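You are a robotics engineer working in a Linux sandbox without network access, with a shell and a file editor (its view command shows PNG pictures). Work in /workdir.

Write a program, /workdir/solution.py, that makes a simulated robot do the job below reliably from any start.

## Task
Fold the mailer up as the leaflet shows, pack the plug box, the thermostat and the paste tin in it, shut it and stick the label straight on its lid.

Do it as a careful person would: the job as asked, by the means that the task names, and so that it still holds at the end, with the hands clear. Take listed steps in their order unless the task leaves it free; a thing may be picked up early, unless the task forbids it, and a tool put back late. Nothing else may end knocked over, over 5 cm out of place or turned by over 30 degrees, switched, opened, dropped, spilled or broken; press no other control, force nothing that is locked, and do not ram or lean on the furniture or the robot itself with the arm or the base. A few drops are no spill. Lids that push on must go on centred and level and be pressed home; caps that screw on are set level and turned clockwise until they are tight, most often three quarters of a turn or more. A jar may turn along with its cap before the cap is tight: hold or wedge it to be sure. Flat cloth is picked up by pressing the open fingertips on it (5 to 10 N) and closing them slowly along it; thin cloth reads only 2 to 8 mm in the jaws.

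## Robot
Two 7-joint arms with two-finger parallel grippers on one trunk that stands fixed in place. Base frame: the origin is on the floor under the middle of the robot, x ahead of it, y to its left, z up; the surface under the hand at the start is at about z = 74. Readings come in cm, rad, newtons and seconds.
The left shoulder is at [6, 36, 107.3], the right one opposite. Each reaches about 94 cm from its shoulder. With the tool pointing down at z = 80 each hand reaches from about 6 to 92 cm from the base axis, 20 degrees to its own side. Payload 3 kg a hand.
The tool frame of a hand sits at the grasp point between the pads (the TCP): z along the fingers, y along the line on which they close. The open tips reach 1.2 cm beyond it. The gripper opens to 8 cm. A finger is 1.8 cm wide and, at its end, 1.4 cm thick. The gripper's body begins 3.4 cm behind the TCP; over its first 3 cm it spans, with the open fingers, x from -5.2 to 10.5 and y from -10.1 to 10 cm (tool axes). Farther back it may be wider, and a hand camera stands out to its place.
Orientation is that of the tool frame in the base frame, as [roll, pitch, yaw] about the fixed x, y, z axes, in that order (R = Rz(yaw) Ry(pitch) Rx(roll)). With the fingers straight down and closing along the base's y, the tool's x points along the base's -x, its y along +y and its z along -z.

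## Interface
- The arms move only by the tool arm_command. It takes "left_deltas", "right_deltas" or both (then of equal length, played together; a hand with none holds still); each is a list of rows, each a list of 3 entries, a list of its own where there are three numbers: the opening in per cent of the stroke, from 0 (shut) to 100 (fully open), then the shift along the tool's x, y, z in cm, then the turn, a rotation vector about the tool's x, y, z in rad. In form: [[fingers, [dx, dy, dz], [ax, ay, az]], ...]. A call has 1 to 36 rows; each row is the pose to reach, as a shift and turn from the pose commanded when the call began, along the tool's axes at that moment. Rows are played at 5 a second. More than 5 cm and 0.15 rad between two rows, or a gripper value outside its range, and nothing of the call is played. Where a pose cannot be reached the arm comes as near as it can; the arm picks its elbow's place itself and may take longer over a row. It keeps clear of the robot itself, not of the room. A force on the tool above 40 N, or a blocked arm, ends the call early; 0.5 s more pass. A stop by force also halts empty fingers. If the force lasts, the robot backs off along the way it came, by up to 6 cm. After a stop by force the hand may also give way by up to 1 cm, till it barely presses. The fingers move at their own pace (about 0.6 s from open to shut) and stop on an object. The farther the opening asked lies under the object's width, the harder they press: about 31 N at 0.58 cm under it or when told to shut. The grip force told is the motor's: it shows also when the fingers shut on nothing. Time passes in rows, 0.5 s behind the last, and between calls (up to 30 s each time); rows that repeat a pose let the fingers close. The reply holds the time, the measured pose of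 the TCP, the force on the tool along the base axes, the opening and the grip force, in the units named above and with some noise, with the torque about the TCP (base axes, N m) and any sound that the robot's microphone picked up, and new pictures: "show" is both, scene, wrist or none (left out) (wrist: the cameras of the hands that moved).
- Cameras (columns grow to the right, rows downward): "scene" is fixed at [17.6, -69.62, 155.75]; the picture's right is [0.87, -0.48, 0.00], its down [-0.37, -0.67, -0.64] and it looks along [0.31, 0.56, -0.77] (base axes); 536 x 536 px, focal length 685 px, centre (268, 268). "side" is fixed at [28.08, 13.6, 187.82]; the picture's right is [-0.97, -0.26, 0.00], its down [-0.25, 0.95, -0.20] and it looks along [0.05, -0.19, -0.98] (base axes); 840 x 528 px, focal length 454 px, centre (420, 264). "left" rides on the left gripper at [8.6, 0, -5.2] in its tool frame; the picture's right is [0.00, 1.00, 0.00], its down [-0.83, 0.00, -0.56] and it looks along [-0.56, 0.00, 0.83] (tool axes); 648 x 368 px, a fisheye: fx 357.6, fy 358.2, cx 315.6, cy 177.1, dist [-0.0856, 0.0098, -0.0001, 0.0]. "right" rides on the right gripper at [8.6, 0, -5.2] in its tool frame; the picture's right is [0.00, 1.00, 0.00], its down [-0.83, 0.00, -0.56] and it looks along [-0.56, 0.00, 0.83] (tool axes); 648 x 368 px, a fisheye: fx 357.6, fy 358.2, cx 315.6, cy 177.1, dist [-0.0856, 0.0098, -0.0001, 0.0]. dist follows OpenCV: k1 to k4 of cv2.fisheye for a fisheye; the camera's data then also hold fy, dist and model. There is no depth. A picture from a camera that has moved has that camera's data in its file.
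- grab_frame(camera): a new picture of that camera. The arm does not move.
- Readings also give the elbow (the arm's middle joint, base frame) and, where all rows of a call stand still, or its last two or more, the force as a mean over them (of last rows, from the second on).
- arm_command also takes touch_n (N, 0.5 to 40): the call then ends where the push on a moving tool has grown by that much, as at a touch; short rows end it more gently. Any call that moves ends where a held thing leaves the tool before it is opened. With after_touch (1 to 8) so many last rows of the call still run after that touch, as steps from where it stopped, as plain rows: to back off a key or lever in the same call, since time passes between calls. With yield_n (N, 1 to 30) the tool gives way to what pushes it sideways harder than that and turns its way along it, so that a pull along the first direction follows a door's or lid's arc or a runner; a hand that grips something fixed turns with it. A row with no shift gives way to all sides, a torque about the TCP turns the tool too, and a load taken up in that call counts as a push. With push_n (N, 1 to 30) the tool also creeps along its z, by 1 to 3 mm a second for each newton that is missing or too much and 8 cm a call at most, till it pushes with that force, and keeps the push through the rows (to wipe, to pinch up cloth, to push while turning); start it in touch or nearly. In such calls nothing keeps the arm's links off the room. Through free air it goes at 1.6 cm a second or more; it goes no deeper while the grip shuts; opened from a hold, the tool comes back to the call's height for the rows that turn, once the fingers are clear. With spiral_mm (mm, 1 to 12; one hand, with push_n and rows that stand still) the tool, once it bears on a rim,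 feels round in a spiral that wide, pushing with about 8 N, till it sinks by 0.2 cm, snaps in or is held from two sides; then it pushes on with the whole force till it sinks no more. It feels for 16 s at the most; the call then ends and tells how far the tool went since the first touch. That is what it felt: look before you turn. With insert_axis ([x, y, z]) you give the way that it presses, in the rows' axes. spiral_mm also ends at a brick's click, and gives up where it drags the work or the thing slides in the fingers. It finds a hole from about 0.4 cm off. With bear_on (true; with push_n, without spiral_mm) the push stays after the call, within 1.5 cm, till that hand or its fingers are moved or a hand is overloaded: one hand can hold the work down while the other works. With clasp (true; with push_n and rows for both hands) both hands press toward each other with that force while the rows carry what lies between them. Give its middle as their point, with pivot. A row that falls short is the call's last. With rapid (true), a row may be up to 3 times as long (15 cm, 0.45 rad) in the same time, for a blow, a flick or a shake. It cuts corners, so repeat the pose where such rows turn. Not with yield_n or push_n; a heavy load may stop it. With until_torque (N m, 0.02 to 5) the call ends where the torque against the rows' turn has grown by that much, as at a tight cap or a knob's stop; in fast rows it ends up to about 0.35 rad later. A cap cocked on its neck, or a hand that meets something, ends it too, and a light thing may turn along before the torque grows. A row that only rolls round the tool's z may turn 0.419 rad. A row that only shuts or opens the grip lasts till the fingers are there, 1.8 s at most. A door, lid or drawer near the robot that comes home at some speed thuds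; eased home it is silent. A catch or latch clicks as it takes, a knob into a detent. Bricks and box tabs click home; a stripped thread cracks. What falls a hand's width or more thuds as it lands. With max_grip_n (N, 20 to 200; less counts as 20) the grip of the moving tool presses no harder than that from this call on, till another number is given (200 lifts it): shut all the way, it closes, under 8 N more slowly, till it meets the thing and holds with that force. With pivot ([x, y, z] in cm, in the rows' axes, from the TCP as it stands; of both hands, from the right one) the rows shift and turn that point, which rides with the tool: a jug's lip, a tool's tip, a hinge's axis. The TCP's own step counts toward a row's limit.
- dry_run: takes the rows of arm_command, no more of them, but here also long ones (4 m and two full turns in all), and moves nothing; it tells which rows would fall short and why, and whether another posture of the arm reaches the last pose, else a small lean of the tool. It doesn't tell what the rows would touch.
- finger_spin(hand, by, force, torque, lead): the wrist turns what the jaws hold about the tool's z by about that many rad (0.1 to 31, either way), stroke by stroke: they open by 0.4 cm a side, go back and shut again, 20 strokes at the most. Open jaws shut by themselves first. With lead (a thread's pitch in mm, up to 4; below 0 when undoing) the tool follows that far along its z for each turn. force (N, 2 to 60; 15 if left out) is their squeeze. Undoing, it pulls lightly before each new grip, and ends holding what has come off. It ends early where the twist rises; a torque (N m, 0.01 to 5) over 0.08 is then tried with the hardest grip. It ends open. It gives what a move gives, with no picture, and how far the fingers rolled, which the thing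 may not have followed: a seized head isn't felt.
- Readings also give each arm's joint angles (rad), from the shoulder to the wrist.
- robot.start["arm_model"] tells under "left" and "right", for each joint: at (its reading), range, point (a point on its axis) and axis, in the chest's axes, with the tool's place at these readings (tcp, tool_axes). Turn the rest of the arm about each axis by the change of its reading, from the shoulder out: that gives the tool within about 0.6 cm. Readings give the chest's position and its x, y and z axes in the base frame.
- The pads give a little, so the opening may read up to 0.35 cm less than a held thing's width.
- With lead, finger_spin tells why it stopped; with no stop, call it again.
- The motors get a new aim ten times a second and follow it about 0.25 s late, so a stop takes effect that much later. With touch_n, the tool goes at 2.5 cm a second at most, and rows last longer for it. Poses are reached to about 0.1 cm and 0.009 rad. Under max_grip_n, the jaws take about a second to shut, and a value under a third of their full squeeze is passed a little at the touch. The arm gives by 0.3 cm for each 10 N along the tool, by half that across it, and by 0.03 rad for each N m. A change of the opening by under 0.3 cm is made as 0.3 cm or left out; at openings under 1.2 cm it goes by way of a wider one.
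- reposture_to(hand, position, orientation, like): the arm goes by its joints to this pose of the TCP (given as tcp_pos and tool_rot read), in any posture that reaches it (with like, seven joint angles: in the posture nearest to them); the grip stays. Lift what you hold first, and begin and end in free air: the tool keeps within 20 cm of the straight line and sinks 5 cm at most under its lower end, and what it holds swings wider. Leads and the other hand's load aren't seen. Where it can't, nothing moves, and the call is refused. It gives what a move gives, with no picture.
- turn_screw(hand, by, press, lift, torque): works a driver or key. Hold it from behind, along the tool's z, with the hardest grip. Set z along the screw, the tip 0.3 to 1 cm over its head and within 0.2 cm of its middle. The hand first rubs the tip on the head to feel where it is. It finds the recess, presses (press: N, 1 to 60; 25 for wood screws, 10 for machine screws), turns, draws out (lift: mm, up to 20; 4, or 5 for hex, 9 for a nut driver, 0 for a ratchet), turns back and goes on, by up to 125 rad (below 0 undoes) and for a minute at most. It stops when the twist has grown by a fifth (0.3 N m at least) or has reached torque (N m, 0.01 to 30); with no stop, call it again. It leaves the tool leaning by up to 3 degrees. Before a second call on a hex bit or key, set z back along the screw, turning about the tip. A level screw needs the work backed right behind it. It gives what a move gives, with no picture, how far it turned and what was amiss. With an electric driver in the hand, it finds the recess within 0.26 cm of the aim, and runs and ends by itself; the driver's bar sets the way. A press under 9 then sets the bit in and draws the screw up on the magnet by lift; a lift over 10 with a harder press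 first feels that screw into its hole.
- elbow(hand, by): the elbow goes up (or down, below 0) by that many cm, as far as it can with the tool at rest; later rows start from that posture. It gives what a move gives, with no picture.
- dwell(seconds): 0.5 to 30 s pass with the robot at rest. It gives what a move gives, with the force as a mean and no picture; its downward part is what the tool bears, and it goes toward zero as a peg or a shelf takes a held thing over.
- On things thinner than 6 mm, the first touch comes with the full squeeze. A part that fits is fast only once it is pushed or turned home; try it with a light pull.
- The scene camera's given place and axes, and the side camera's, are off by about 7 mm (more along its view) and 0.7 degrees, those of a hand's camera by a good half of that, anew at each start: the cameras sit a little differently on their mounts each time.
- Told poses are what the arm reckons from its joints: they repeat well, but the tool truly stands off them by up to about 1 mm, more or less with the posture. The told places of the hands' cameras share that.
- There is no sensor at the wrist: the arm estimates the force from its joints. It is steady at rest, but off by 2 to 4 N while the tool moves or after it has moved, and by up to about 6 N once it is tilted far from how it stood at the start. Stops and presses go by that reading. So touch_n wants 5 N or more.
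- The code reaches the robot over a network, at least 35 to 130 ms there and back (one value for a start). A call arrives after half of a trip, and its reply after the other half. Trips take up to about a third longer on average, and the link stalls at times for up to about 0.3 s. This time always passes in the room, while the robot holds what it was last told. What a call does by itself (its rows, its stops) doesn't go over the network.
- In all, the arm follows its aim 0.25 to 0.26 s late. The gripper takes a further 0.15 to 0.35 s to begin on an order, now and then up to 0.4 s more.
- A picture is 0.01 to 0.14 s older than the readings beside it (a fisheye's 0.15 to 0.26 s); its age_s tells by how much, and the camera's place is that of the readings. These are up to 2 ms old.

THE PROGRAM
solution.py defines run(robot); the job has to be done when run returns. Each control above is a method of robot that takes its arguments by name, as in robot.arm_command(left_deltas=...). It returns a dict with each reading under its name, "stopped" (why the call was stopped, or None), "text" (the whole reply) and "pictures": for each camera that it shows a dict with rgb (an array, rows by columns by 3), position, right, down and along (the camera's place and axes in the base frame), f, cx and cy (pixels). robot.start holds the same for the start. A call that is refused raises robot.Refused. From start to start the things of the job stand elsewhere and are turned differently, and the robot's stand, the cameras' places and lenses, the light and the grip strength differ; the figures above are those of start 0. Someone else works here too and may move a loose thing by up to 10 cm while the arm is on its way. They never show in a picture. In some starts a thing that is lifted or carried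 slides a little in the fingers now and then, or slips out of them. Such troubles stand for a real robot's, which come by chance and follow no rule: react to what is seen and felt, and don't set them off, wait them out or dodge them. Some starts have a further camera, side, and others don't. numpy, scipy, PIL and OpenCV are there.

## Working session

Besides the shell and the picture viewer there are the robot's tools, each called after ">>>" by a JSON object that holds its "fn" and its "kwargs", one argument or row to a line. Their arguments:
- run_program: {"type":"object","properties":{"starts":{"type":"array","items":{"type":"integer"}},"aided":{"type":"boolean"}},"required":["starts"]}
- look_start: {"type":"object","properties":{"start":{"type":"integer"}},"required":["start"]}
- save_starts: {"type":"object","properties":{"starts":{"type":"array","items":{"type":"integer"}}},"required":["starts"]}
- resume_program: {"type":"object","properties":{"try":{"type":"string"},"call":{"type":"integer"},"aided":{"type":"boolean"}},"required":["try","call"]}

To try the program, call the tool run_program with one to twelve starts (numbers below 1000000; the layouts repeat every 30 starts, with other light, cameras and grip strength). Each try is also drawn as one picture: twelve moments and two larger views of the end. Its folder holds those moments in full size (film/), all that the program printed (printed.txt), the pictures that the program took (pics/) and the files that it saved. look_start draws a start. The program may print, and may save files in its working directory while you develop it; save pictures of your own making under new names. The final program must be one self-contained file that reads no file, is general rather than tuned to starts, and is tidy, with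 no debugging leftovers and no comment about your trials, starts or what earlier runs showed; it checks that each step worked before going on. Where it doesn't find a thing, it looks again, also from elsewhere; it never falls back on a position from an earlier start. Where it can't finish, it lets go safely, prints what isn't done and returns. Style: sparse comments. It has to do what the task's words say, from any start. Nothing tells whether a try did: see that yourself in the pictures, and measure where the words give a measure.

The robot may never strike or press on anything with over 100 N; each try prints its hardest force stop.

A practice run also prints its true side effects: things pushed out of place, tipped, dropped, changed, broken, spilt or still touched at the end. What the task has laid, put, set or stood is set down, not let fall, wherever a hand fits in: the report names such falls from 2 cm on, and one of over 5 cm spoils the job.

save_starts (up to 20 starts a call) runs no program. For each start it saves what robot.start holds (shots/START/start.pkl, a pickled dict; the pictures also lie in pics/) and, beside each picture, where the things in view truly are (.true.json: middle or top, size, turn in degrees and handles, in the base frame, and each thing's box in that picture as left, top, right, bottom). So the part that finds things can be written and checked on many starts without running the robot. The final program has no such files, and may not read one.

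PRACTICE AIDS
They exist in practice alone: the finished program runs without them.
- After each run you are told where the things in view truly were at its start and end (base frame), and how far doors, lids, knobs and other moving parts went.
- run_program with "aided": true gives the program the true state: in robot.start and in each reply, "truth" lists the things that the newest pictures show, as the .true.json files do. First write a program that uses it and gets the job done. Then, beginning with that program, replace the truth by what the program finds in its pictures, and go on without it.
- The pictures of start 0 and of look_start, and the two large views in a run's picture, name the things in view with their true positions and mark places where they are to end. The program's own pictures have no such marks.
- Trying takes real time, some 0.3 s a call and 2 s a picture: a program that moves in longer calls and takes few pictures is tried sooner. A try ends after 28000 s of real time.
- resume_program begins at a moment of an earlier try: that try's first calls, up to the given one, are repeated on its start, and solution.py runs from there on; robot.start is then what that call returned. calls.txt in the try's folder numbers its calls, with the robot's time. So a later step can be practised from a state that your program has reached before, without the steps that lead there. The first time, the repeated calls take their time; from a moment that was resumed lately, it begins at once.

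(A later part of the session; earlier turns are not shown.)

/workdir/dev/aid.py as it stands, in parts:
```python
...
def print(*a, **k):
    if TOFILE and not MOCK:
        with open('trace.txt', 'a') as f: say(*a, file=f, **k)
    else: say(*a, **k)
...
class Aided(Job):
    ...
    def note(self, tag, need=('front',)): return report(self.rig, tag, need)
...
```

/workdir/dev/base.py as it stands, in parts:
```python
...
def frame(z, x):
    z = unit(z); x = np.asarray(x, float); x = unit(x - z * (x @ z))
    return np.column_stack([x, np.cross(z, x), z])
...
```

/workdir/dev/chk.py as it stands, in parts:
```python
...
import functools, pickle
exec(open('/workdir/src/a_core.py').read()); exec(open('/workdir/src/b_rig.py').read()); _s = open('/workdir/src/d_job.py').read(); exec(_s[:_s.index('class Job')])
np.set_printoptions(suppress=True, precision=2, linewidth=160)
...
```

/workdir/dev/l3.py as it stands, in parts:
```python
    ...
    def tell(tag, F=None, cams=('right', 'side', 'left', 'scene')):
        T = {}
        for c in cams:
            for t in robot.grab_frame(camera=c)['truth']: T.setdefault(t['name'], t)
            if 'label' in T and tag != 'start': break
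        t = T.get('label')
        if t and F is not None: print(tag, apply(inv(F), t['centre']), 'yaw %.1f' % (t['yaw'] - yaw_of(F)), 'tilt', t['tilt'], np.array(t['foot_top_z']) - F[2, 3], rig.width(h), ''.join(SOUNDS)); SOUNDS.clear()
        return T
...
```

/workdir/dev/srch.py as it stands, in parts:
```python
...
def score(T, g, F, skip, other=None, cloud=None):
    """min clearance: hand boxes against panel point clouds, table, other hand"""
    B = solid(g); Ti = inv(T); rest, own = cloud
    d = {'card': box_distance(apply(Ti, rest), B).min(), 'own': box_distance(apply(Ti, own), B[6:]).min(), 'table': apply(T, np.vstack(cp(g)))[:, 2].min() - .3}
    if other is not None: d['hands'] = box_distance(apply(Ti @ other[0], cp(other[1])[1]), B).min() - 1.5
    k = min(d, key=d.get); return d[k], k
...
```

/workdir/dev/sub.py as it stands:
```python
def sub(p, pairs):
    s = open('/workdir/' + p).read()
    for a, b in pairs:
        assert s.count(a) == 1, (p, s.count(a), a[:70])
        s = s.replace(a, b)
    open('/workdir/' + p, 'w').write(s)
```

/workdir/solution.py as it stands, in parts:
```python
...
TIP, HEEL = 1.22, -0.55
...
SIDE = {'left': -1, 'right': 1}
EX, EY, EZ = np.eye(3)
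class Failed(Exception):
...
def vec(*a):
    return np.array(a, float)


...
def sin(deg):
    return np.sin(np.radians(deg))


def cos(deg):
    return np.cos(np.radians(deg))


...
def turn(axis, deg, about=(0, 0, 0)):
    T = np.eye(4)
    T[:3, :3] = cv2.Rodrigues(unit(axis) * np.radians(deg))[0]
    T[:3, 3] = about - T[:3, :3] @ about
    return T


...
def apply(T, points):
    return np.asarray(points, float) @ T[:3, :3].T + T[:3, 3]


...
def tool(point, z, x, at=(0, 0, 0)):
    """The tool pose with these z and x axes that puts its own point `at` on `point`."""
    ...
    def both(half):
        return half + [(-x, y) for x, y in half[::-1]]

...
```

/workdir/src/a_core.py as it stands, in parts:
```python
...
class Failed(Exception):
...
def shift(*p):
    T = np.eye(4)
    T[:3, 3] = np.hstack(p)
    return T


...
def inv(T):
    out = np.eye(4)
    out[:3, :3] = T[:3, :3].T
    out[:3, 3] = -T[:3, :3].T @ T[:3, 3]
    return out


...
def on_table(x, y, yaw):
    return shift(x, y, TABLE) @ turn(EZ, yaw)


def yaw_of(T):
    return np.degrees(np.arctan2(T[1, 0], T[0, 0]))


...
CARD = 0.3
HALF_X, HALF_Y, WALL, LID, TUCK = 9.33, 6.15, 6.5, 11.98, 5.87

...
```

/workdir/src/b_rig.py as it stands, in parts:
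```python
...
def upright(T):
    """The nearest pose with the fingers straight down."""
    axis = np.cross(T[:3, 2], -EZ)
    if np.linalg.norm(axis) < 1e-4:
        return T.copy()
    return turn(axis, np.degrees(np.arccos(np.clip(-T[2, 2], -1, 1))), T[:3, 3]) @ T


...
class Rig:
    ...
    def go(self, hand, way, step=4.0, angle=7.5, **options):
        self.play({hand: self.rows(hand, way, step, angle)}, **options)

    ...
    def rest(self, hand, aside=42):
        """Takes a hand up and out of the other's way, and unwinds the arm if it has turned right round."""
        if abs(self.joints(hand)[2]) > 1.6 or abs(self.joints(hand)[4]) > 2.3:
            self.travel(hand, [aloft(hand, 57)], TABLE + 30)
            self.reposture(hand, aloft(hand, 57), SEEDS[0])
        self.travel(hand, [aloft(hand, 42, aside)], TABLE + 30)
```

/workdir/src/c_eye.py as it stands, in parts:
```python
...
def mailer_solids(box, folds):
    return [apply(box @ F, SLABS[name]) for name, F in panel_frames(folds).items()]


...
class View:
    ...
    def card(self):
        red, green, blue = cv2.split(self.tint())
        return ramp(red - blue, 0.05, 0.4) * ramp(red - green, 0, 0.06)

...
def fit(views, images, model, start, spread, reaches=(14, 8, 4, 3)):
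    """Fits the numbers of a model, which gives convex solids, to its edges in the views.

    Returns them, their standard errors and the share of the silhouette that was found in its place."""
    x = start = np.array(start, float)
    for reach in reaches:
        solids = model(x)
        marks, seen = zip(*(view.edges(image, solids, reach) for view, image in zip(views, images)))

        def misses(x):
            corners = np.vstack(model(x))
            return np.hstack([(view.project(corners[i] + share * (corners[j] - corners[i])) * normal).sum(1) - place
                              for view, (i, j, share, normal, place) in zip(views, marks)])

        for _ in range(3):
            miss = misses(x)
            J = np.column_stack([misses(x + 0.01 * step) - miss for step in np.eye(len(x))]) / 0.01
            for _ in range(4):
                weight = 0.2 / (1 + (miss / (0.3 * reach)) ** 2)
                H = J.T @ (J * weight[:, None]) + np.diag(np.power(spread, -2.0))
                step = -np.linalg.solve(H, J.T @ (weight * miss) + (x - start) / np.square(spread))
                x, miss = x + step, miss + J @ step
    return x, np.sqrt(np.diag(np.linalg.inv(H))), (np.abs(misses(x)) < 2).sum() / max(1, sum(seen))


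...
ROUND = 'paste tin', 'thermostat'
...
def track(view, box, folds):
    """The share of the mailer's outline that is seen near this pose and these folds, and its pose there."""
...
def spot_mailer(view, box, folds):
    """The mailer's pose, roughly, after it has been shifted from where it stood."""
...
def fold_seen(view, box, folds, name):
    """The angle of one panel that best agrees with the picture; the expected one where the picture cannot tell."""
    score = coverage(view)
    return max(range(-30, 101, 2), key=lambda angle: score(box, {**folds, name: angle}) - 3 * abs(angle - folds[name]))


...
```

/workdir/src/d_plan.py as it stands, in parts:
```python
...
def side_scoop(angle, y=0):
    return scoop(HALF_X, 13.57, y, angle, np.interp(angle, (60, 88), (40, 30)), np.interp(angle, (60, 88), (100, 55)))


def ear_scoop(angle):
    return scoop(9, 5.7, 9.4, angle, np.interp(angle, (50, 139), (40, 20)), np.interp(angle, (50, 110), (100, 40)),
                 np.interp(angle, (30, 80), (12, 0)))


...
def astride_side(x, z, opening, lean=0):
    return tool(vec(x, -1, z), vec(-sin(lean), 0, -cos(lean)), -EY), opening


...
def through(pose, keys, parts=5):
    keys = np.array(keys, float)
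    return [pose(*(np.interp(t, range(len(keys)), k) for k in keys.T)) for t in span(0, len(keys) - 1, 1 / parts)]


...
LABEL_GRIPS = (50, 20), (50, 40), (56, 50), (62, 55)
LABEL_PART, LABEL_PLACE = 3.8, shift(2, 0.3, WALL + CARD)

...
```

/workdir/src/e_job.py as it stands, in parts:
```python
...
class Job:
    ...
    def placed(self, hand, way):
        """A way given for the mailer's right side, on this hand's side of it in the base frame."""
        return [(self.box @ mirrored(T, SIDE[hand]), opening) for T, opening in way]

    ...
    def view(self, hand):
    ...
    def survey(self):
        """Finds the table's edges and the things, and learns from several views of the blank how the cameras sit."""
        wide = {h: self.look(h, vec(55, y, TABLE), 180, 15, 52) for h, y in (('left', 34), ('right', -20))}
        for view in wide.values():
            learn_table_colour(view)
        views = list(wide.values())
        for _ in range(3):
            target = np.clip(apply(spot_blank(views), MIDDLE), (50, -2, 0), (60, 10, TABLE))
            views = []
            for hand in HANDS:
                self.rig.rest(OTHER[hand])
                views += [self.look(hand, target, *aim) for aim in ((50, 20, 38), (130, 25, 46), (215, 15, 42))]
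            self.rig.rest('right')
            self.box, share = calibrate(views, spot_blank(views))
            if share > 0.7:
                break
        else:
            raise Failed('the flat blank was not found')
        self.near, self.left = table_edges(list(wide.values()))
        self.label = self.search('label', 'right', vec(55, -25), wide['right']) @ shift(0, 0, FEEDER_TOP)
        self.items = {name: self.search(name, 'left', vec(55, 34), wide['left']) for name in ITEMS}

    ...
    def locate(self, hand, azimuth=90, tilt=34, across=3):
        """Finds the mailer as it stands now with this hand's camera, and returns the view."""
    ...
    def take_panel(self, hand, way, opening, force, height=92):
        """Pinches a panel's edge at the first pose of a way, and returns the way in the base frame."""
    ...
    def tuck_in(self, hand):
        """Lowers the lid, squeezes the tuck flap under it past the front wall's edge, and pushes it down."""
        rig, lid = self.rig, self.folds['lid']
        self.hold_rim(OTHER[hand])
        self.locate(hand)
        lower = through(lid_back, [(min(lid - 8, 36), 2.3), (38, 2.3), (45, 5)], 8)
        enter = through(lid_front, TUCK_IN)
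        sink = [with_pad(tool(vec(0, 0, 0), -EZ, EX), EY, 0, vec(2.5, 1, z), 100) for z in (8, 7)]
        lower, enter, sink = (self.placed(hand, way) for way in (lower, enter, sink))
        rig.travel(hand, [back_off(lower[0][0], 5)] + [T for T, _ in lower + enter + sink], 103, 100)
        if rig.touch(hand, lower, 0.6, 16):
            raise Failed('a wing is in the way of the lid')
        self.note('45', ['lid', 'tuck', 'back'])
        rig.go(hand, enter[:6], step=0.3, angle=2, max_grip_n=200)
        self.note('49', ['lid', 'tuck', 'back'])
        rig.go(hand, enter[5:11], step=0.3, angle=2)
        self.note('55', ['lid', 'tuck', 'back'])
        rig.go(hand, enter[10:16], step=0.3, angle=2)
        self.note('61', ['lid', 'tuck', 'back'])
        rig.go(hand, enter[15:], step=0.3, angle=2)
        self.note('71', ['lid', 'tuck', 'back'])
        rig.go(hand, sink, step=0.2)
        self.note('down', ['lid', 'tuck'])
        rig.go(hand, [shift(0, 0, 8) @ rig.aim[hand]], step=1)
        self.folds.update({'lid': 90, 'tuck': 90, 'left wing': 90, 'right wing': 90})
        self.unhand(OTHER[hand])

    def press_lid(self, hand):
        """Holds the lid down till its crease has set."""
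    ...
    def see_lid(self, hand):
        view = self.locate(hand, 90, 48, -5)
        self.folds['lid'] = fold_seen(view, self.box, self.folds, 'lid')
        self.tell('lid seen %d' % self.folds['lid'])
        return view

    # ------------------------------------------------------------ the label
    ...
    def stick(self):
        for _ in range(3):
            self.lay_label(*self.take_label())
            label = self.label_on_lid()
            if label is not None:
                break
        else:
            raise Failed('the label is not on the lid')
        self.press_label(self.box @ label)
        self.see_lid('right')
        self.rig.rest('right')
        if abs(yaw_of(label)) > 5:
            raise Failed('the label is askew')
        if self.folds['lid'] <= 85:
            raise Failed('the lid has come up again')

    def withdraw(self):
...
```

```bash
cd /workdir && python - <<'E'
import ast,re,collections
s=open('solution.py').read(); t=ast.parse(s)
names=[]
for n in ast.walk(t):
    if isinstance(n,(ast.FunctionDef,ast.ClassDef)): names.append(n.name)
for n in t.body:
    if isinstance(n,ast.Assign):
        for x in ast.walk(n.targets[0]):
            if isinstance(x,ast.Name): names.append(x.id)
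for n in set(names):
    c=len(re.findall(r'\b'+n+r'\b',s))
    if c<2: print('unused',n)
for f in ast.walk(t):
    if isinstance(f,ast.FunctionDef):
        st={x.id for x in ast.walk(f) if isinstance(x,ast.Name) and isinstance(x.ctx,ast.Store)}|{a.arg for a in f.args.args}
        ld={x.id for x in ast.walk(f) if isinstance(x,ast.Name) and isinstance(x.ctx,ast.Load)}
        u=st-ld-{'_','self'}
        if u: print(f.name,u)
print(collections.Counter(min(len(l)//10*10,140) for l in s.splitlines() if len(l)>109))
E
python -m pyflakes solution.py 2>&1 | head; grep -n "retries\|slack" src/*.py | cut -c1-60 | wc -l; grep -n "fit(" src/*.py dev/mock.py | cut -c1-150; cat dev/mock.py | sed -n 1,200p | grep -n "Job\.\|S\[" | cut -c1-220
```

```text
unused run
unused LID
unused TUCK
Counter({110: 73, 120: 28, 130: 3})
python3.13: No module named pyflakes
9
src/c_eye.py:146:def fit(views, images, model, start, spread, reaches=(14, 8, 4, 3)):
src/c_eye.py:299:    x, _, share = fit(views, [view.card() for view in views], model, start, spread, (20, 12, 6, 3, 3))
src/c_eye.py:311:    x, _, share = fit([view], [view.card()], model, start, np.r_[1, 1, 3, np.full(len(names), 4)])
src/e_job.py:100:        x, _, share = fit(views, [view.card() for view in views], lambda x: mailer_solids(on_table(*x), {}),
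5:import functools; _bp = S['box_points']; _C = {}
10:S['box_points'] = _cached
11:S['MOCK'] = True; SEEN = set(); NOTES = {}; FACES = {n: S['outer_face'](n, .8) + (0, 0, .15) for n in S['PANELS']}
19:        s.arms = {h: S['Arm'](s.start, h) for h in S['HANDS']}; s.r = dict(s.start); s.n = 0; s.t = 0; s.busy = None
22:            s.P[h] = S['shift'](s.start[h + '_tcp_pos']); s.P[h][:3, :3] = Rotation.from_euler('xyz', s.start[h + '_tool_rot']).as_matrix()
28:                g, d, w = r[i]; D = S['shift'](d); D[:3, :3] = Rotation.from_rotvec(w).as_matrix(); T = P0[h] @ D
29:                E = S['inv'](s.P[h]) @ T; assert np.linalg.norm(E[:3, 3]) <= 5 and np.linalg.norm(S['rotvec'](E)) <= .15 and 0 <= g <= 100 and len(r) <= 36
38:            hh = S['box_distance'](S['apply'](S['inv'](s.P['left']) @ s.P['right'], S['box_points'](S['hand_boxes'](100)[6:], 2)), S['hand_boxes'](100)[6:]).min()
39:            ha = min((S['box_distance'](S['apply'](S['inv'](s.P[h]), X[:-4, :3]), S['HAND_BOXES']) - X[:-4, 3]).min() for h, X in (('left', B), ('right', A)))
52:            if fr.f_code.co_name == 'pick' and g == 0: s.r['left_grip_width'] = S['ITEMS'][fr.f_locals['name']][1]
58:        boxes = np.vstack([S['hand_boxes'](g), [((-4.2, -4.2, -29), (4.2, 4.2, -10.4))]]); d = {}
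59:        corners = S['apply'](T, S['box_points'](boxes, 2.5)); d['table'] = S['apply'](T, S['box_points'](boxes[6:], 99))[:, 2].min() - 74
61:        f = s.T['label']; d['feeder'] = S['gap_to_feeder'](S['shift'](f['centre']) @ S['turn'](S['EZ'], f['yaw']), corners) - .5
62:        if 'hook' in ''.join(x.name for x in __import__('traceback').extract_stack()) or T[0, 3] < EDGES[0] + 3: d.pop('tips')
63:        for n in S['ITEMS']:
68:            F = S['panel_frames'](J.folds)
69:            for n, P in FACES.items(): d[n] = S['box_distance'](S['apply'](S['inv'](T) @ J.box @ F[n], P), boxes[6:]).min()
71:                for n, P in FACES.items(): d['f ' + n] = S['box_distance'](S['apply'](S['inv'](T) @ J.box @ F[n], P), boxes[:6]).min() + .3
77:        FAR = np.linalg.norm(s.P[hand][:3, 3] - position) > .5; s.n += 1; s.t += 1.5; a = s.arms[hand]; s.P[hand] = S['shift'](position); s.P[hand][:3, :3] = Rotation.from_euler('xyz', orientation).as_matrix(); q = a.
88:        r.q[h] = np.array(r.start[h + '_joint angles']); r.P[h] = S['shift'](r.start[h + '_tcp_pos']); r.P[h][:3, :3] = Rotation.from_euler('xyz', r.start[h + '_tool_rot']).as_matrix()
92:S['KNOWN'].update(json.loads(__import__('os').environ.get('FOLDS', '{}')))
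94:    if getattr(r, 'synced', 0): S['KNOWN'].clear(); return S['JOB'].box
95:    r.synced = 1; return S['true_box'](r.T)
96:S['report'] = report
97:_t = S['Rig'].touch
98:TRUE = [S['true_box'](r.T)]; J = S['Job']; r.synced = 1
101:    if name == 'stuck label': return 1, S['JOB'].box @ S['shift'](2, 0, 0)
102:    t = r.T[name]; return 1, S['on_table'](*t['centre'][:2], {'plug box': S['wrap'](t['yaw'], 180) - 90, 'label': t['yaw']}.get(name, -90))
108:J.view = lambda self, hand: 1; J.locate_blank = lambda self, views: setattr(self, 'box', TRUE[0]) or True; J.find_blank = lambda self: (TRUE.__setitem__(0, S['blank_at'](*r.last)), setattr(self, 'box', TRUE[0]))
120:try: S['run'](r)
121:except S['Failed'] as e: print('mock FAILED', e, [f.name for f in __import__('traceback').extract_tb(e.__traceback__)][2:])
```

```bash
cd /workdir && grep -H -E "moved|STOP" runs/1[01]*/trace.txt | grep -v "runs/11[4678]" | cut -c6-170 | head -40; echo; grep -h JOLT runs/11[1-8]*/trace.txt | sed -E 's/.* ([a-z_]+\/[a-z_]+\/[a-z_]+)$/\1/' | sort | uniq -c | sort -rn | head -20
```

```text
104_start30/trace.txt:L0: box [45.2 11.6] -89.4 z0.15 t1 |   moved -0.4 -0.1 -0.6 err -0.20 -0.01 -0.0 share 0.98
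104_start30/trace.txt:L1: box [45.6 10.7] -89.4 z0.05 t0 |front=82   moved -1.1 -0.4 -0.0 err -0.19 -0.03 0.3 share 0.97
104_start30/trace.txt:L2: box [45.6 10.7] -89.4 z0.05 t0 |front=91 LFE=83   moved -0.2 -0.0 0.3 err -0.15 -0.02 0.3 share 0.99
104_start30/trace.txt:L3: box [45.6 10.7] -89.4 z0.05 t0 |LBE=80   moved -0.2 -0.0 0.3 err -0.20 -0.05 0.2 share 0.99
104_start30/trace.txt:L4: box [45.7 10.7] -88.9 z0.05 t0 |front=82 LO=24   moved -0.2 -0.1 -0.4 err -0.09 -0.01 0.1 share 0.97
104_start30/trace.txt:L5: box [45.7 10.7] -88.9 z0.05 t0 |front=90 RFE=83   moved -0.1 -0.0 0.1 err -0.08 0.03 0.2 share 0.99
104_start30/trace.txt:L6: box [45.7 10.7] -88.9 z0.05 t0 |RBE=82   moved -0.1 0.0 0.2 err -0.08 -0.00 0.2 share 0.99
104_start30/trace.txt:L7: box [45.7 10.7] -88.9 z0.05 t0 |RO=24   moved -0.1 -0.0 0.2 err -0.07 0.01 0.3 share 0.99
104_start30/trace.txt:L8: box [46.  10.9] -89.4 z-0.05 t0 |LO=18   moved 0.1 -0.3 0.9 err -0.08 0.02 0.2 share 0.99 right back ear:81/92
104_start30/trace.txt:L9: box [46.1 11. ] -90.0 z-0.05 t0 |   moved 0.0 -0.1 0.7 err -0.11 0.07 0.5 share 0.98
104_start30/trace.txt:L10: box [46.1 11.1] -90.0 z0.05 t0 |   moved -0.0 0.1 0.5 err -0.03 0.02 0.4 share 0.97
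104_start30/trace.txt:L11: box [45.9 11. ] -90.0 z-0.05 t0 |   moved -0.1 0.2 0.4 err 0.04 0.05 0.8 share 1.00 left back ear:90/80
104_start30/trace.txt:L12: box [45.9 11. ] -90.0 z-0.05 t0 |   moved 0.0 0.0 0.8 err 0.01 0.04 0.6 share 0.98 left back ear:90/80
104_start30/trace.txt:L13: box [46.1 10.9] -88.9 z-0.05 t0 |   moved -0.1 -0.2 -0.5 err 0.03 -0.07 0.5 share 0.98 left back ear:90/80
104_start30/trace.txt:L14: box [46.1 10.9] -88.9 z-0.05 t0 |   moved 0.0 -0.1 0.5 err 0.00 -0.06 0.5 share 0.98 left back ear:90/80
104_start30/trace.txt:L15: box [46.1 10.9] -88.9 z-0.05 t0 |   moved 0.0 -0.1 0.5 err -0.12 0.14 -0.2 share 1.00 left back ear:90/80
104_start30/trace.txt:L16: box [46.3 10.9] -88.9 z-0.05 t0 |RW=84   moved -0.1 -0.1 -0.2 err -0.09 -0.03 0.4 share 0.98 left back ear:90/80
104_start30/trace.txt:L17: box [46.3 10.9] -88.9 z-0.05 t0 |   moved -0.1 -0.0 0.4 err 0.04 -0.01 0.9 share 0.99 left back ear:90/80
104_start30/trace.txt:L18: box [46.4 10.9] -88.9 z-0.05 t0 |lid=-15 tuck=82 LW=83   moved 0.0 -0.1 0.9 err -0.19 0.07 0.1 share 0.99 left back ear:90/80
104_start30/trace.txt:L19: box [46.4 10.9] -88.9 z-0.05 t0 |   moved -0.2 0.1 0.1 err 0.02 -0.04 0.3 share 0.99 left back ear:90/80
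104_start30/trace.txt:L20: box [46.2 11. ] -87.1 z-0.05 t0 |   moved 0.1 0.2 -1.4 err -0.03 0.01 0.1 share 0.98 left back ear:90/80
104_start30/trace.txt:L21: box [46.2 11. ] -87.1 z-0.05 t0 |   moved -0.0 0.0 0.1 err -0.02 -0.01 -0.0 share 0.99 left back ear:90/80
104_start31/trace.txt:L0: box [50.2  9.6] -90.0 z0.05 t0 |   moved -0.4 -0.1 0.0 err -0.08 0.01 -0.1 share 0.97
104_start31/trace.txt:L1: box [50.3  8.8] -90.0 z0.05 t0 |front=83   moved -0.9 -0.1 -0.1 err -0.19 -0.08 -0.1 share 0.98
104_start31/trace.txt:L2: box [50.3  8.8] -90.0 z0.05 t0 |front=89 LFE=83   moved -0.2 -0.1 -0.1 err -0.18 -0.09 -0.1 share 0.98
104_start31/trace.txt:L3: box [50.3  8.8] -90.0 z0.05 t0 |LBE=80   moved -0.2 -0.1 -0.1 err -0.20 -0.11 -0.2 share 0.99
104_start31/trace.txt:L4: box [50.2  8.7] -90.0 z0.05 t0 |front=82 LO=25   moved -0.3 -0.0 -0.2 err -0.22 -0.02 -0.4 share 0.97
104_start31/trace.txt:L5: box [50.2  8.7] -90.6 z0.05 t0 |front=90 LO=21 RFE=84   moved -0.2 -0.0 0.2 err -0.23 0.00 0.0 share 0.99
104_start31/trace.txt:L6: box [50.2  8.8] -90.6 z0.05 t0 |RBE=82   moved -0.1 0.0 0.0 err -0.14 -0.02 0.1 share 0.99
104_start31/trace.txt:L7: box [50.2  8.7] -90.0 z0.05 t0 |RO=26   moved -0.2 -0.0 -0.5 err -0.25 0.07 -0.3 share 0.96
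104_start31/trace.txt:L8: box [50.4  9.1] -91.1 z-0.05 t0 |   moved 0.2 -0.1 0.9 err -0.12 0.07 -0.6 share 0.98 right back ear:81/92
104_start31/trace.txt:L9: box [50.5  9.1] -91.1 z-0.05 t0 |   moved -0.1 -0.0 -0.6 err -0.25 -0.05 -0.6 share 0.98
104_start31/trace.txt:L10: box [50.5  9.2] -91.1 z0.05 t0 |   moved -0.1 -0.0 -0.6 err -0.17 0.03 -0.3 share 0.97
104_start31/trace.txt:L11: box [50.3  9.2] -91.1 z-0.05 t0 |   moved -0.2 0.2 -0.3 err -0.03 0.05 -0.3 share 0.98 left back ear:90/80
104_start31/trace.txt:L12: box [50.3  9.2] -91.1 z-0.05 t0 |   moved -0.0 0.0 -0.3 err -0.05 0.02 -0.3 share 0.98 left back ear:90/80
104_start31/trace.txt:L13: box [50.5  9.1] -90.6 z-0.05 t0 |   moved -0.1 -0.2 -0.8 err -0.11 -0.07 -0.0 share 0.98 left back ear:90/80
104_start31/trace.txt:L14: box [50.5  9.1] -90.6 z-0.05 t0 |   moved -0.1 -0.1 -0.0 err -0.06 -0.05 -0.0 share 0.98 left back ear:90/80
104_start31/trace.txt:L15: box [50.5  9.1] -90.6 z-0.05 t0 |   moved -0.1 -0.0 -0.0 err -0.23 0.06 -0.5 share 0.98 left back ear:90/80
104_start31/trace.txt:L16: box [50.8  9.3] -88.3 z-0.05 t0 |RW=81   moved -0.0 -0.2 -2.8 err -0.22 -0.04 -0.5 share 0.98 left back ear:90/80
104_start31/trace.txt:L17: box [50.8  9.3] -88.3 z-0.05 t0 |   moved -0.2 -0.0 -0.5 err -0.07 0.03 -0.1 share 1.00 left back ear:90/80

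     17 set_front/pinch_card/grip
     13 make_room/park/carry
     10 roll_side/latch_side/grip
      6 take_up/lay_out/drag
      6 fold_up/roll_side/latch_side
      5 fold_up/lay_out/drag
      2 take_front/unhand/relax
      2 fold_up/take_up/take_front
      1 take_front/pinch_card/grip
      1 pin_walls/bear/push
      1 fold_up/take_up/slide
      1 fill/pack/carry
```

```bash
cd /workdir && grep -h -v -E "s (arm_command|dwell|grab_frame|reposture_to)$" runs/121*/calls.txt | cut -c1-200 | head -20
```

```text
(no output)
```

```bash
cd /workdir && grep -H -E ">> .*moved|>> missed|>> pinch|>> blocked|^STOP" runs/1[01]*/trace.txt | grep -v "runs/11[4678].*STOP" | cut -c6-150 | head -30; echo; grep -H "JOLT.*carry" runs/11[1-8]*/trace.txt | cut -c6-190 | head -8;  grep -H "JOLT.*set_front" runs/11[1-8]*/trace.txt | cut -c6-190 | head -3; grep -H "JOLT.*latch" runs/11[1-8]*/trace.txt | cut -c6-190 | head -12
```

```text
104_start31/trace.txt:STOP stopped in row 4 (left hand): the force on the tool passed its limit at 50 N (the readings are from 
104_start31/trace.txt:STOP stopped in row 4 (left hand): the force on the tool passed its limit at 50 N (the readings are from 
104_start31/trace.txt:STOP stopped in row 4 (left hand): the force on the tool passed its limit at 50 N (the readings are from 
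104_start31/trace.txt:STOP stopped in row 4 (left hand): the force on the tool passed its limit at 50 N (the readings are from 
104_start33/trace.txt:STOP right hand out of reach, approached as far as the arm can: row 13 (row 13: the arm would meet the ot
104_start37/trace.txt:STOP stopped in row 5 (left hand): the held thing left the tool; the commanded pose is now the measured o
104_start38/trace.txt:STOP stopped in row 4 (right hand): the force on the tool passed its limit at 47 N (the readings are from
104_start38/trace.txt:STOP stopped in row 4 (right hand): the force on the tool passed its limit at 47 N (the readings are from
104_start38/trace.txt:STOP stopped in row 4 (right hand): the force on the tool passed its limit at 47 N (the readings are from
104_start38/trace.txt:STOP stopped in row 4 (right hand): the force on the tool passed its limit at 47 N (the readings are from
108_start30/trace.txt:>> missed plug box upright True
108_start30/trace.txt:>> item plug box moved [-0.18 -7.32] score 0.65
108_start31/trace.txt:>> missed plug box upright True
108_start31/trace.txt:>> item plug box moved [ 7.89 -1.67] score 0.66
108_start31/trace.txt:STOP stopped in row 6 (left hand): the force on the tool passed its limit at 45 N (the readings are from  run/shut/tuck_in
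108_start31/trace.txt:STOP stopped in row 6 (left hand): the force on the tool passed its limit at 45 N (the readings are from  run/shut/tuck_in
108_start31/trace.txt:STOP stopped in row 6 (left hand): the force on the tool passed its limit at 45 N (the readings are from  run/shut/tuck_in
108_start31/trace.txt:STOP stopped in row 6 (left hand): the force on the tool passed its limit at 45 N (the readings are from  run/shut/tuck_in
108_start36/trace.txt:>> missed paste tin upright True
108_start36/trace.txt:>> item paste tin moved [5.89 1.07] score 0.85
108_start37/trace.txt:STOP stopped in row 5 (left hand): the force on the tool passed its limit at 48 N (the readings are from  run/shut/tuck_in
108_start37/trace.txt:STOP stopped in row 5 (left hand): the force on the tool passed its limit at 48 N (the readings are from  run/shut/tuck_in
108_start37/trace.txt:STOP stopped in row 5 (left hand): the force on the tool passed its limit at 48 N (the readings are from  run/shut/tuck_in
108_start37/trace.txt:STOP stopped in row 5 (left hand): the force on the tool passed its limit at 48 N (the readings are from  run/shut/tuck_in
108_start38/trace.txt:STOP stopped in row 6 (left hand): the force on the tool passed its limit at 48 N (the readings are from  run/shut/tuck_in
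108_start38/trace.txt:STOP stopped in row 6 (left hand): the force on the tool passed its limit at 48 N (the readings are from  run/shut/tuck_in
108_start38/trace.txt:STOP stopped in row 6 (left hand): the force on the tool passed its limit at 48 N (the readings are from  run/shut/tuck_in
108_start38/trace.txt:STOP stopped in row 6 (left hand): the force on the tool passed its limit at 48 N (the readings are from  run/shut/tuck_in
108_start44/trace.txt:STOP stopped in row 5 (left hand): the force on the tool passed its limit at 51 N (the readings are from  run/shut/tuck_in
108_start44/trace.txt:STOP stopped in row 5 (left hand): the force on the tool passed its limit at 51 N (the readings are from  run/shut/tuck_in

111_start46/trace.txt:JOLT stopped in row 4 (left hand): the held thing left the tool; the commanded pose is now the measured one make_room/park/carry
111_start48/trace.txt:JOLT stopped in row 12 (left hand): the held thing left the tool; the commanded pose is now the measured one make_room/park/carry
111_start48/trace.txt:JOLT stopped in row 7 (left hand): the held thing left the tool; the commanded pose is now the measured one make_room/park/carry
114_start51/trace.txt:JOLT  make_room/park/carry
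114_start53/trace.txt:JOLT  make_room/park/carry
114_start56/trace.txt:JOLT  fill/pack/carry
116_start61/trace.txt:JOLT  make_room/park/carry
116_start61/trace.txt:JOLT stopped in row 11 (left hand): the force on the tool passed its limit at 40 N (the readings are from after the stop); the commanded pose is now the me make_ro
111_start34/trace.txt:JOLT  set_front/pinch_card/grip
111_start40/trace.txt:JOLT  set_front/pinch_card/grip
111_start41/trace.txt:JOLT  set_front/pinch_card/grip
111_start34/trace.txt:JOLT  roll_side/latch_side/grip
111_start39/trace.txt:JOLT  roll_side/latch_side/grip
111_start41/trace.txt:JOLT  fold_up/roll_side/latch_side
111_start43/trace.txt:JOLT  roll_side/latch_side/grip
111_start45/trace.txt:JOLT  roll_side/latch_side/grip
111_start45/trace.txt:JOLT  roll_side/latch_side/grip
111_start46/trace.txt:JOLT  roll_side/latch_side/grip
111_start47/trace.txt:JOLT  fold_up/roll_side/latch_side
111_start48/trace.txt:JOLT  fold_up/roll_side/latch_side
111_start48/trace.txt:JOLT  fold_up/roll_side/latch_side
114_start53/trace.txt:JOLT  roll_side/latch_side/grip
114_start53/trace.txt:JOLT out of reach, approached as far as the arm can: row 1 (row 1: the arm can't take that pose from this posture; short by 0.0 cm and 0.052 rad) roll_side/latch_s
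```

```bash
cd /workdir && python - <<'E'
exec(open('dev/sub.py').read())
sub('src/a_core.py', [("HALF_X, HALF_Y, WALL, LID, TUCK = 9.33, 6.15, 6.5, 11.98, 5.87", "HALF_X, HALF_Y, WALL = 9.33, 6.15, 6.5")])
sub('src/c_eye.py', [("    Returns them, their standard errors and the share of the silhouette that was found in its place.", "    Returns them and the share of the silhouette that was found in its place."),
 ("    return x, np.sqrt(np.diag(np.linalg.inv(H))), (np.abs", "    return x, (np.abs"),
 ("    x, _, share = fit(views,", "    x, share = fit(views,"), ("    x, _, share = fit([view]", "    x, share = fit([view]")])
sub('src/d_plan.py', [("shift(2, 0.3, WALL + CARD)", "shift(2, 0.15, WALL + CARD)")])
sub('src/e_job.py', [("""        x, _, share = fit(views, [view.card() for view in views], lambda x: mailer_solids(on_table(*x), {}),
                          np.r_[box""", """        x, share = fit(views, [view.card() for view in views], lambda x: mailer_solids(on_table(*x), {}),
                       np.r_[box"""),
("""        rig.go(hand, enter[:6], step=0.3, angle=2, max_grip_n=200)
        self.note('49', ['lid', 'tuck', 'back'])
        rig.go(hand, enter[5:11], step=0.3, angle=2)
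        self.note('55', ['lid', 'tuck', 'back'])
        rig.go(hand, enter[10:16], step=0.3, angle=2)
        self.note('61', ['lid', 'tuck', 'back'])
        rig.go(hand, enter[15:], step=0.3, angle=2)
""", """        for k in range(0, len(enter) - 1, 5):
            rig.go(hand, enter[k:k + 6], step=0.3, angle=2, max_grip_n=200)
"""),
("""        for _ in range(3):
            self.tuck_in('left')
            self.see_lid('left')
            if self.folds['lid'] > 64:
                break
        for _ in range(4 * (self.folds['lid'] > 64)):
            self.press_lid('left')
            self.see_lid('left')
            if self.folds['lid'] > 85:
                return self.rig.rest('left')
        raise Failed('the lid does not stay shut')
""", """        self.lower_lid(self.tuck_in, 'left', 64)
        self.lower_lid(self.press_lid, 'left', 85)
        self.rig.rest('left')
"""),
("""        view = self.locate(hand, 90, 48, -5)
        self.folds['lid'] = fold_seen(view, self.box, self.folds, 'lid')
        self.tell('lid seen %d' % self.folds['lid'])
        return view
""", """        self.folds['lid'] = fold_seen(self.locate(hand, 90, 48, -5), self.box, self.folds, 'lid')
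        self.tell('lid seen %d' % self.folds['lid'])
        return self.folds['lid']

    def lower_lid(self, step, hand, least):
        \"\"\"Does a step until the lid is seen to stay down at least that far.\"\"\"
        for _ in range(4):
            step(hand)
            if self.see_lid(hand) > least:
                return
        raise Failed('the lid does not stay shut')
"""),
("""        self.see_lid('right')
        self.rig.rest('right')
        if abs(yaw_of(label)) > 5:
            raise Failed('the label is askew')
        if self.folds['lid'] <= 85:
            raise Failed('the lid has come up again')
""", """        if self.see_lid('right') <= 85:
            self.lower_lid(self.press_lid, 'right', 85)
        self.rig.rest('right')
        if abs(yaw_of(label)) > 5:
            raise Failed('the label is askew')
""")])
E
grep -n "see_lid\|LID\b\|TUCK\b" dev/*.py | cut -c1-160 | head; awk 'length>124 {print FILENAME":"FNR": "length}' src/*.py | tr '\n' ' '
```

```text
dev/base.py:73:    ab = lambda n: ''.join(w[0] for w in n.split()[1:]).upper() if len(n.split()) > 2 else 'LID'
src/b_rig.py:38: 126 src/b_rig.py:94: 127 src/d_plan.py:182: 126 src/d_plan.py:188: 132 src/e_job.py:72: 125 src/e_job.py:124: 132 src/e_job.py:563: 126 src/e_job.py:573: 131 
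```

```bash
cd /workdir && awk 'length>120 {print FILENAME":"FNR": "$0}' src/*.py
```

```text
src/b_rig.py:38:     """The room from one arm to the other and its hand at T, but for that between the last links, which no posture changes."""
src/b_rig.py:46:     for long, top, (cut, rise) in product((False, True), (height, height + 7, height + 14), ((0, 8), (0.25, 8), (0, 0))):
src/b_rig.py:57: SEEDS = [(0, 0, 0, 2.1, twist, 1, roll) for twist, roll in ((0, 0), (0, -2), (2.2, -2), (2.2, 1), (-2.2, -2), (-2.2, 1))]
src/b_rig.py:94:         """Plays rows (pose, opening) of one hand or both. It goes on after a mere jolt, or rows short by less than `slack`."""
src/c_eye.py:326:         box = max([box @ shift(step * x, step * y, 0) @ turn(EZ, a) for x, y, a in moves], key=lambda B: score(B, folds))
src/d_plan.py:27:     edge = vec(hinge, y, CARD / 2) + length * vec(cos(angle), 0, sin(angle)) + CARD / 2 * vec(sin(angle), 0, -cos(angle))
src/d_plan.py:43:     """The fork with its inner fingertip on the inner wall, `reach` from the crease, while the flap is folded that far."""
src/d_plan.py:136:     under = [(shift(0, y, z) @ start, opening) for y, z in ((-1.5, 3), (-1.5, -2.3 * cos(slope)), (0, -2.3 * cos(slope)))]
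src/d_plan.py:182:     poses = [shift(3, 0, 0) @ side_scoop(9.5, y)[0] for y in (-1, 0)] + [shift(3, 0, 0) @ ear_scoop(23)[0], side_scoop(30)[0]]
src/d_plan.py:188:     circles = [(0, y, 2.6) for y in ((-3.2, 0, 3.2) if name == 'plug box' else (0,))] + [(x, 0, 1.2) for x in (-4.8, 4.8)] * fingers
src/d_plan.py:203:     """Places (x, y, yaw) by way of which the blank gets its front wall over the table's edge without hitting anything."""
src/e_job.py:72:         stands = [np.clip(around, (48, -30), (62, 40))] + [vec(x, -SIDE[hand] * y) for x, y in ((50, 40), (62, 25), (52, 5))]
src/e_job.py:124:                 share, box = max((share, box), track(view, spot_mailer(view, self.box, self.folds), self.folds), key=lambda s: s[0])
src/e_job.py:162:         """Takes the open left hand over an item, wherever that now is. Returns its frame, and whether it stands upright."""
src/e_job.py:190:         """Takes an item in the left hand, if need be after moving its neighbour. Returns the tool's pose in its frame."""
src/e_job.py:380:         """Hooks the front wall's edge with the heel of the near pad, raises it between the open fingers and pinches it."""
src/e_job.py:438:         """Sinks astride the front wall: one finger keeps it upright, the palm's far end holds the back wall's ear down."""
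src/e_job.py:465:     # ------------------------------------------------------------ folding; card springs back, so it is bent past its place
src/e_job.py:563:         later = [before] + [T for T, _ in roll + self.placed(hand, [astride_side(8.8, 3.95, 0, -7), astride_side(8.9, 3, 0)])]
src/e_job.py:573:         self.folds.update({f'{hand} {part}': 90 for part in ('outer', 'top', 'inner', 'front ear', 'back ear')}, front=89, back=89)
src/e_job.py:576:         """Squeezes and rocks the double wall till its tabs slip into their slots, and presses them home with the palm."""
src/e_job.py:621:         way = self.take_panel(hand, bend + through(tuck_press, [(-8, 28), (-20, 65), (-28, 100), (-32, 122)]), 60, 20, 104)
src/e_job.py:751:         spots = [L @ tool(vec(x, y * LABEL_PART, 0), -EZ, EX, at=(0, 0, TIP)) for y in (0, -1, 1) for x in (0, -2.4, 2.4)]
```

```bash
cd /workdir && python - <<'E'
exec(open('dev/sub.py').read())
sub('src/b_rig.py', [
("The room from one arm to the other and its hand at T, but for that between the last links, which no posture changes.", "The room from one arm to the other and to its hand at T, leaving out what no posture can change."),
("""    for long, top, (cut, rise) in product((False, True), (height, height + 7, height + 14), ((0, 8), (0.25, 8), (0, 0))):
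""", """    tops = height, height + 7, height + 14
    for long, top, (cut, rise) in product((False, True), tops, ((0, 8), (0.25, 8), (0, 0))):
"""),
("""SEEDS = [(0, 0, 0, 2.1, twist, 1, roll) for twist, roll in ((0, 0),""", """SEEDS = [(0, 0, 0, 2.1, twist, 1, roll)
         for twist, roll in ((0, 0),"""),
("Plays rows (pose, opening) of one hand or both. It goes on after a mere jolt, or rows short by less than `slack`.", "Plays rows (pose, opening) of one hand or both; goes on after a jolt, or rows short by less than `slack`."),
])
sub('src/c_eye.py', [("""        box = max([box @ shift(step * x, step * y, 0) @ turn(EZ, a) for x, y, a in moves], key=lambda B: score(B, folds))
""", """        poses = [box @ shift(step * x, step * y, 0) @ turn(EZ, a) for x, y, a in moves]
        box = max(poses, key=lambda B: score(B, folds))
""")])
sub('src/d_plan.py', [
("""    edge = vec(hinge, y, CARD / 2) + length * vec(cos(angle), 0, sin(angle)) + CARD / 2 * vec(sin(angle), 0, -cos(angle))
""", """    edge = apply(shift(hinge, y, CARD / 2) @ turn(-EY, angle), (length, 0, -CARD / 2))
"""),
("The fork with its inner fingertip on the inner wall, `reach` from the crease, while the flap is folded that far.", "The fork with its inner fingertip on the inner wall, `reach` from the crease, with the flap folded so far."),
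("""    under = [(shift(0, y, z) @ start, opening) for y, z in ((-1.5, 3), (-1.5, -2.3 * cos(slope)), (0, -2.3 * cos(slope)))]
""", """    low = -2.3 * cos(slope)
    under = [(shift(0, y, z) @ start, opening) for y, z in ((-1.5, 3), (-1.5, low), (0, low))]
"""),
("""    poses = [shift(3, 0, 0) @ side_scoop(9.5, y)[0] for y in (-1, 0)] + [shift(3, 0, 0) @ ear_scoop(23)[0], side_scoop(30)[0]]
""", """    poses = [shift(3, 0, 0) @ T for T, _ in (side_scoop(9.5, -1), side_scoop(9.5), ear_scoop(23))] + [side_scoop(30)[0]]
"""),
("""    circles = [(0, y, 2.6) for y in ((-3.2, 0, 3.2) if name == 'plug box' else (0,))] + [(x, 0, 1.2) for x in (-4.8, 4.8)] * fingers
""", """    circles = [(0, y, 2.6) for y in ((0,) if name in ROUND else (-3.2, 0, 3.2))]
    circles += [(x, 0, 1.2) for x in (-4.8, 4.8) if fingers]
"""),
("Places (x, y, yaw) by way of which the blank gets its front wall over the table's edge without hitting anything.", "Places (x, y, yaw) by way of which the blank gets its front wall over the table's edge, hitting nothing."),
])
sub('src/e_job.py', [
("""        stands = [np.clip(around, (48, -30), (62, 40))] + [vec(x, -SIDE[hand] * y) for x, y in ((50, 40), (62, 25), (52, 5))]
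""", """        stands = [np.clip(around, (48, -30), (62, 40))]
        stands += [vec(x, -SIDE[hand] * y) for x, y in ((50, 40), (62, 25), (52, 5))]
"""),
("""                share, box = max((share, box), track(view, spot_mailer(view, self.box, self.folds), self.folds), key=lambda s: s[0])
""", """                shifted = track(view, spot_mailer(view, self.box, self.folds), self.folds)
                share, box = max((share, box), shifted, key=lambda found: found[0])
"""),
("Takes the open left hand over an item, wherever that now is. Returns its frame, and whether it stands upright.", "Takes the open left hand over an item, wherever it now is. Returns its frame, and whether it is upright."),
("Takes an item in the left hand, if need be after moving its neighbour. Returns the tool's pose in its frame.", "Takes an item in the left hand, moving its neighbour if need be. Returns the tool's pose in its frame."),
("Hooks the front wall's edge with the heel of the near pad, raises it between the open fingers and pinches it.", "Hooks the front wall's edge with the near pad's heel, raises it between the open fingers and pinches it."),
("Sinks astride the front wall: one finger keeps it upright, the palm's far end holds the back wall's ear down.", "Sinks astride the front wall: a finger keeps it upright, the palm's far end holds the back ear down."),
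("folding; card springs back, so it is bent past its place", "folding; card springs back, so it is overbent"),
("""        later = [before] + [T for T, _ in roll + self.placed(hand, [astride_side(8.8, 3.95, 0, -7), astride_side(8.9, 3, 0)])]
""", """        latch = self.placed(hand, [astride_side(8.8, 3.95, 0, -7), astride_side(8.9, 3, 0)])
        later = [before] + [T for T, _ in roll + latch]
"""),
("""        self.folds.update({f'{hand} {part}': 90 for part in ('outer', 'top', 'inner', 'front ear', 'back ear')}, front=89, back=89)
""", """        self.folds.update({f'{hand} {part}': 90 for part in ('outer', 'top', 'inner', 'front ear', 'back ear')})
        self.folds.update(front=89, back=89)
"""),
("Squeezes and rocks the double wall till its tabs slip into their slots, and presses them home with the palm.", "Squeezes and rocks the double wall till its tabs find their slots, and presses them home with the palm."),
("""        way = self.take_panel(hand, bend + through(tuck_press, [(-8, 28), (-20, 65), (-28, 100), (-32, 122)]), 60, 20, 104)
""", """        press = through(tuck_press, [(-8, 28), (-20, 65), (-28, 100), (-32, 122)])
        way = self.take_panel(hand, bend + press, 60, 20, 104)
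"""),
("""        spots = [L @ tool(vec(x, y * LABEL_PART, 0), -EZ, EX, at=(0, 0, TIP)) for y in (0, -1, 1) for x in (0, -2.4, 2.4)]
""", """        spots = [L @ tool(vec(x, y * LABEL_PART, 0), -EZ, EX, at=(0, 0, TIP))
                 for y in (0, -1, 1) for x in (0, -2.4, 2.4)]
"""),
])
E
./final; awk 'length>120' solution.py; python - <<'E'
import numpy as np
A={};B={}; exec(open('/workdir/bak/solution_121.py').read(),A); exec(open('/workdir/solution.py').read(),B)
print(max(np.abs(A[f](a)[0]-B[f](a)[0]).max() for f in ('side_scoop','ear_scoop') for a in (9,40,88,140)))
I=np.eye(4); print(np.abs(A['swept_beside'](I,'left')-B['swept_beside'](I,'left')).max(), [np.abs(A['footprint'](n,I,f)-B['footprint'](n,I,f)).max() for n in A['ITEMS'] for f in (True,False)])
E
W=200 ./all q1 4 5; ./mk q1
```

```text
2031 solution.py
3.552713678800501e-15
7.105427357601002e-15 [np.float64(0.0), np.float64(0.0), np.float64(0.0), np.float64(0.0), np.float64(0.0), np.float64(0.0)]
4 =45,7 t905 [rest r 0.7F] [roll_side r 0.8] [roll_side l 0.8] 444 c grips right [0.66] | tuck_in/touch: l:lid -1.3
5 =55,21 t869 [rest l 0.7F] [roll_side l 0.7] 412 c grips right [0.01] | tuck_in/touch: l:lid -1.3
```

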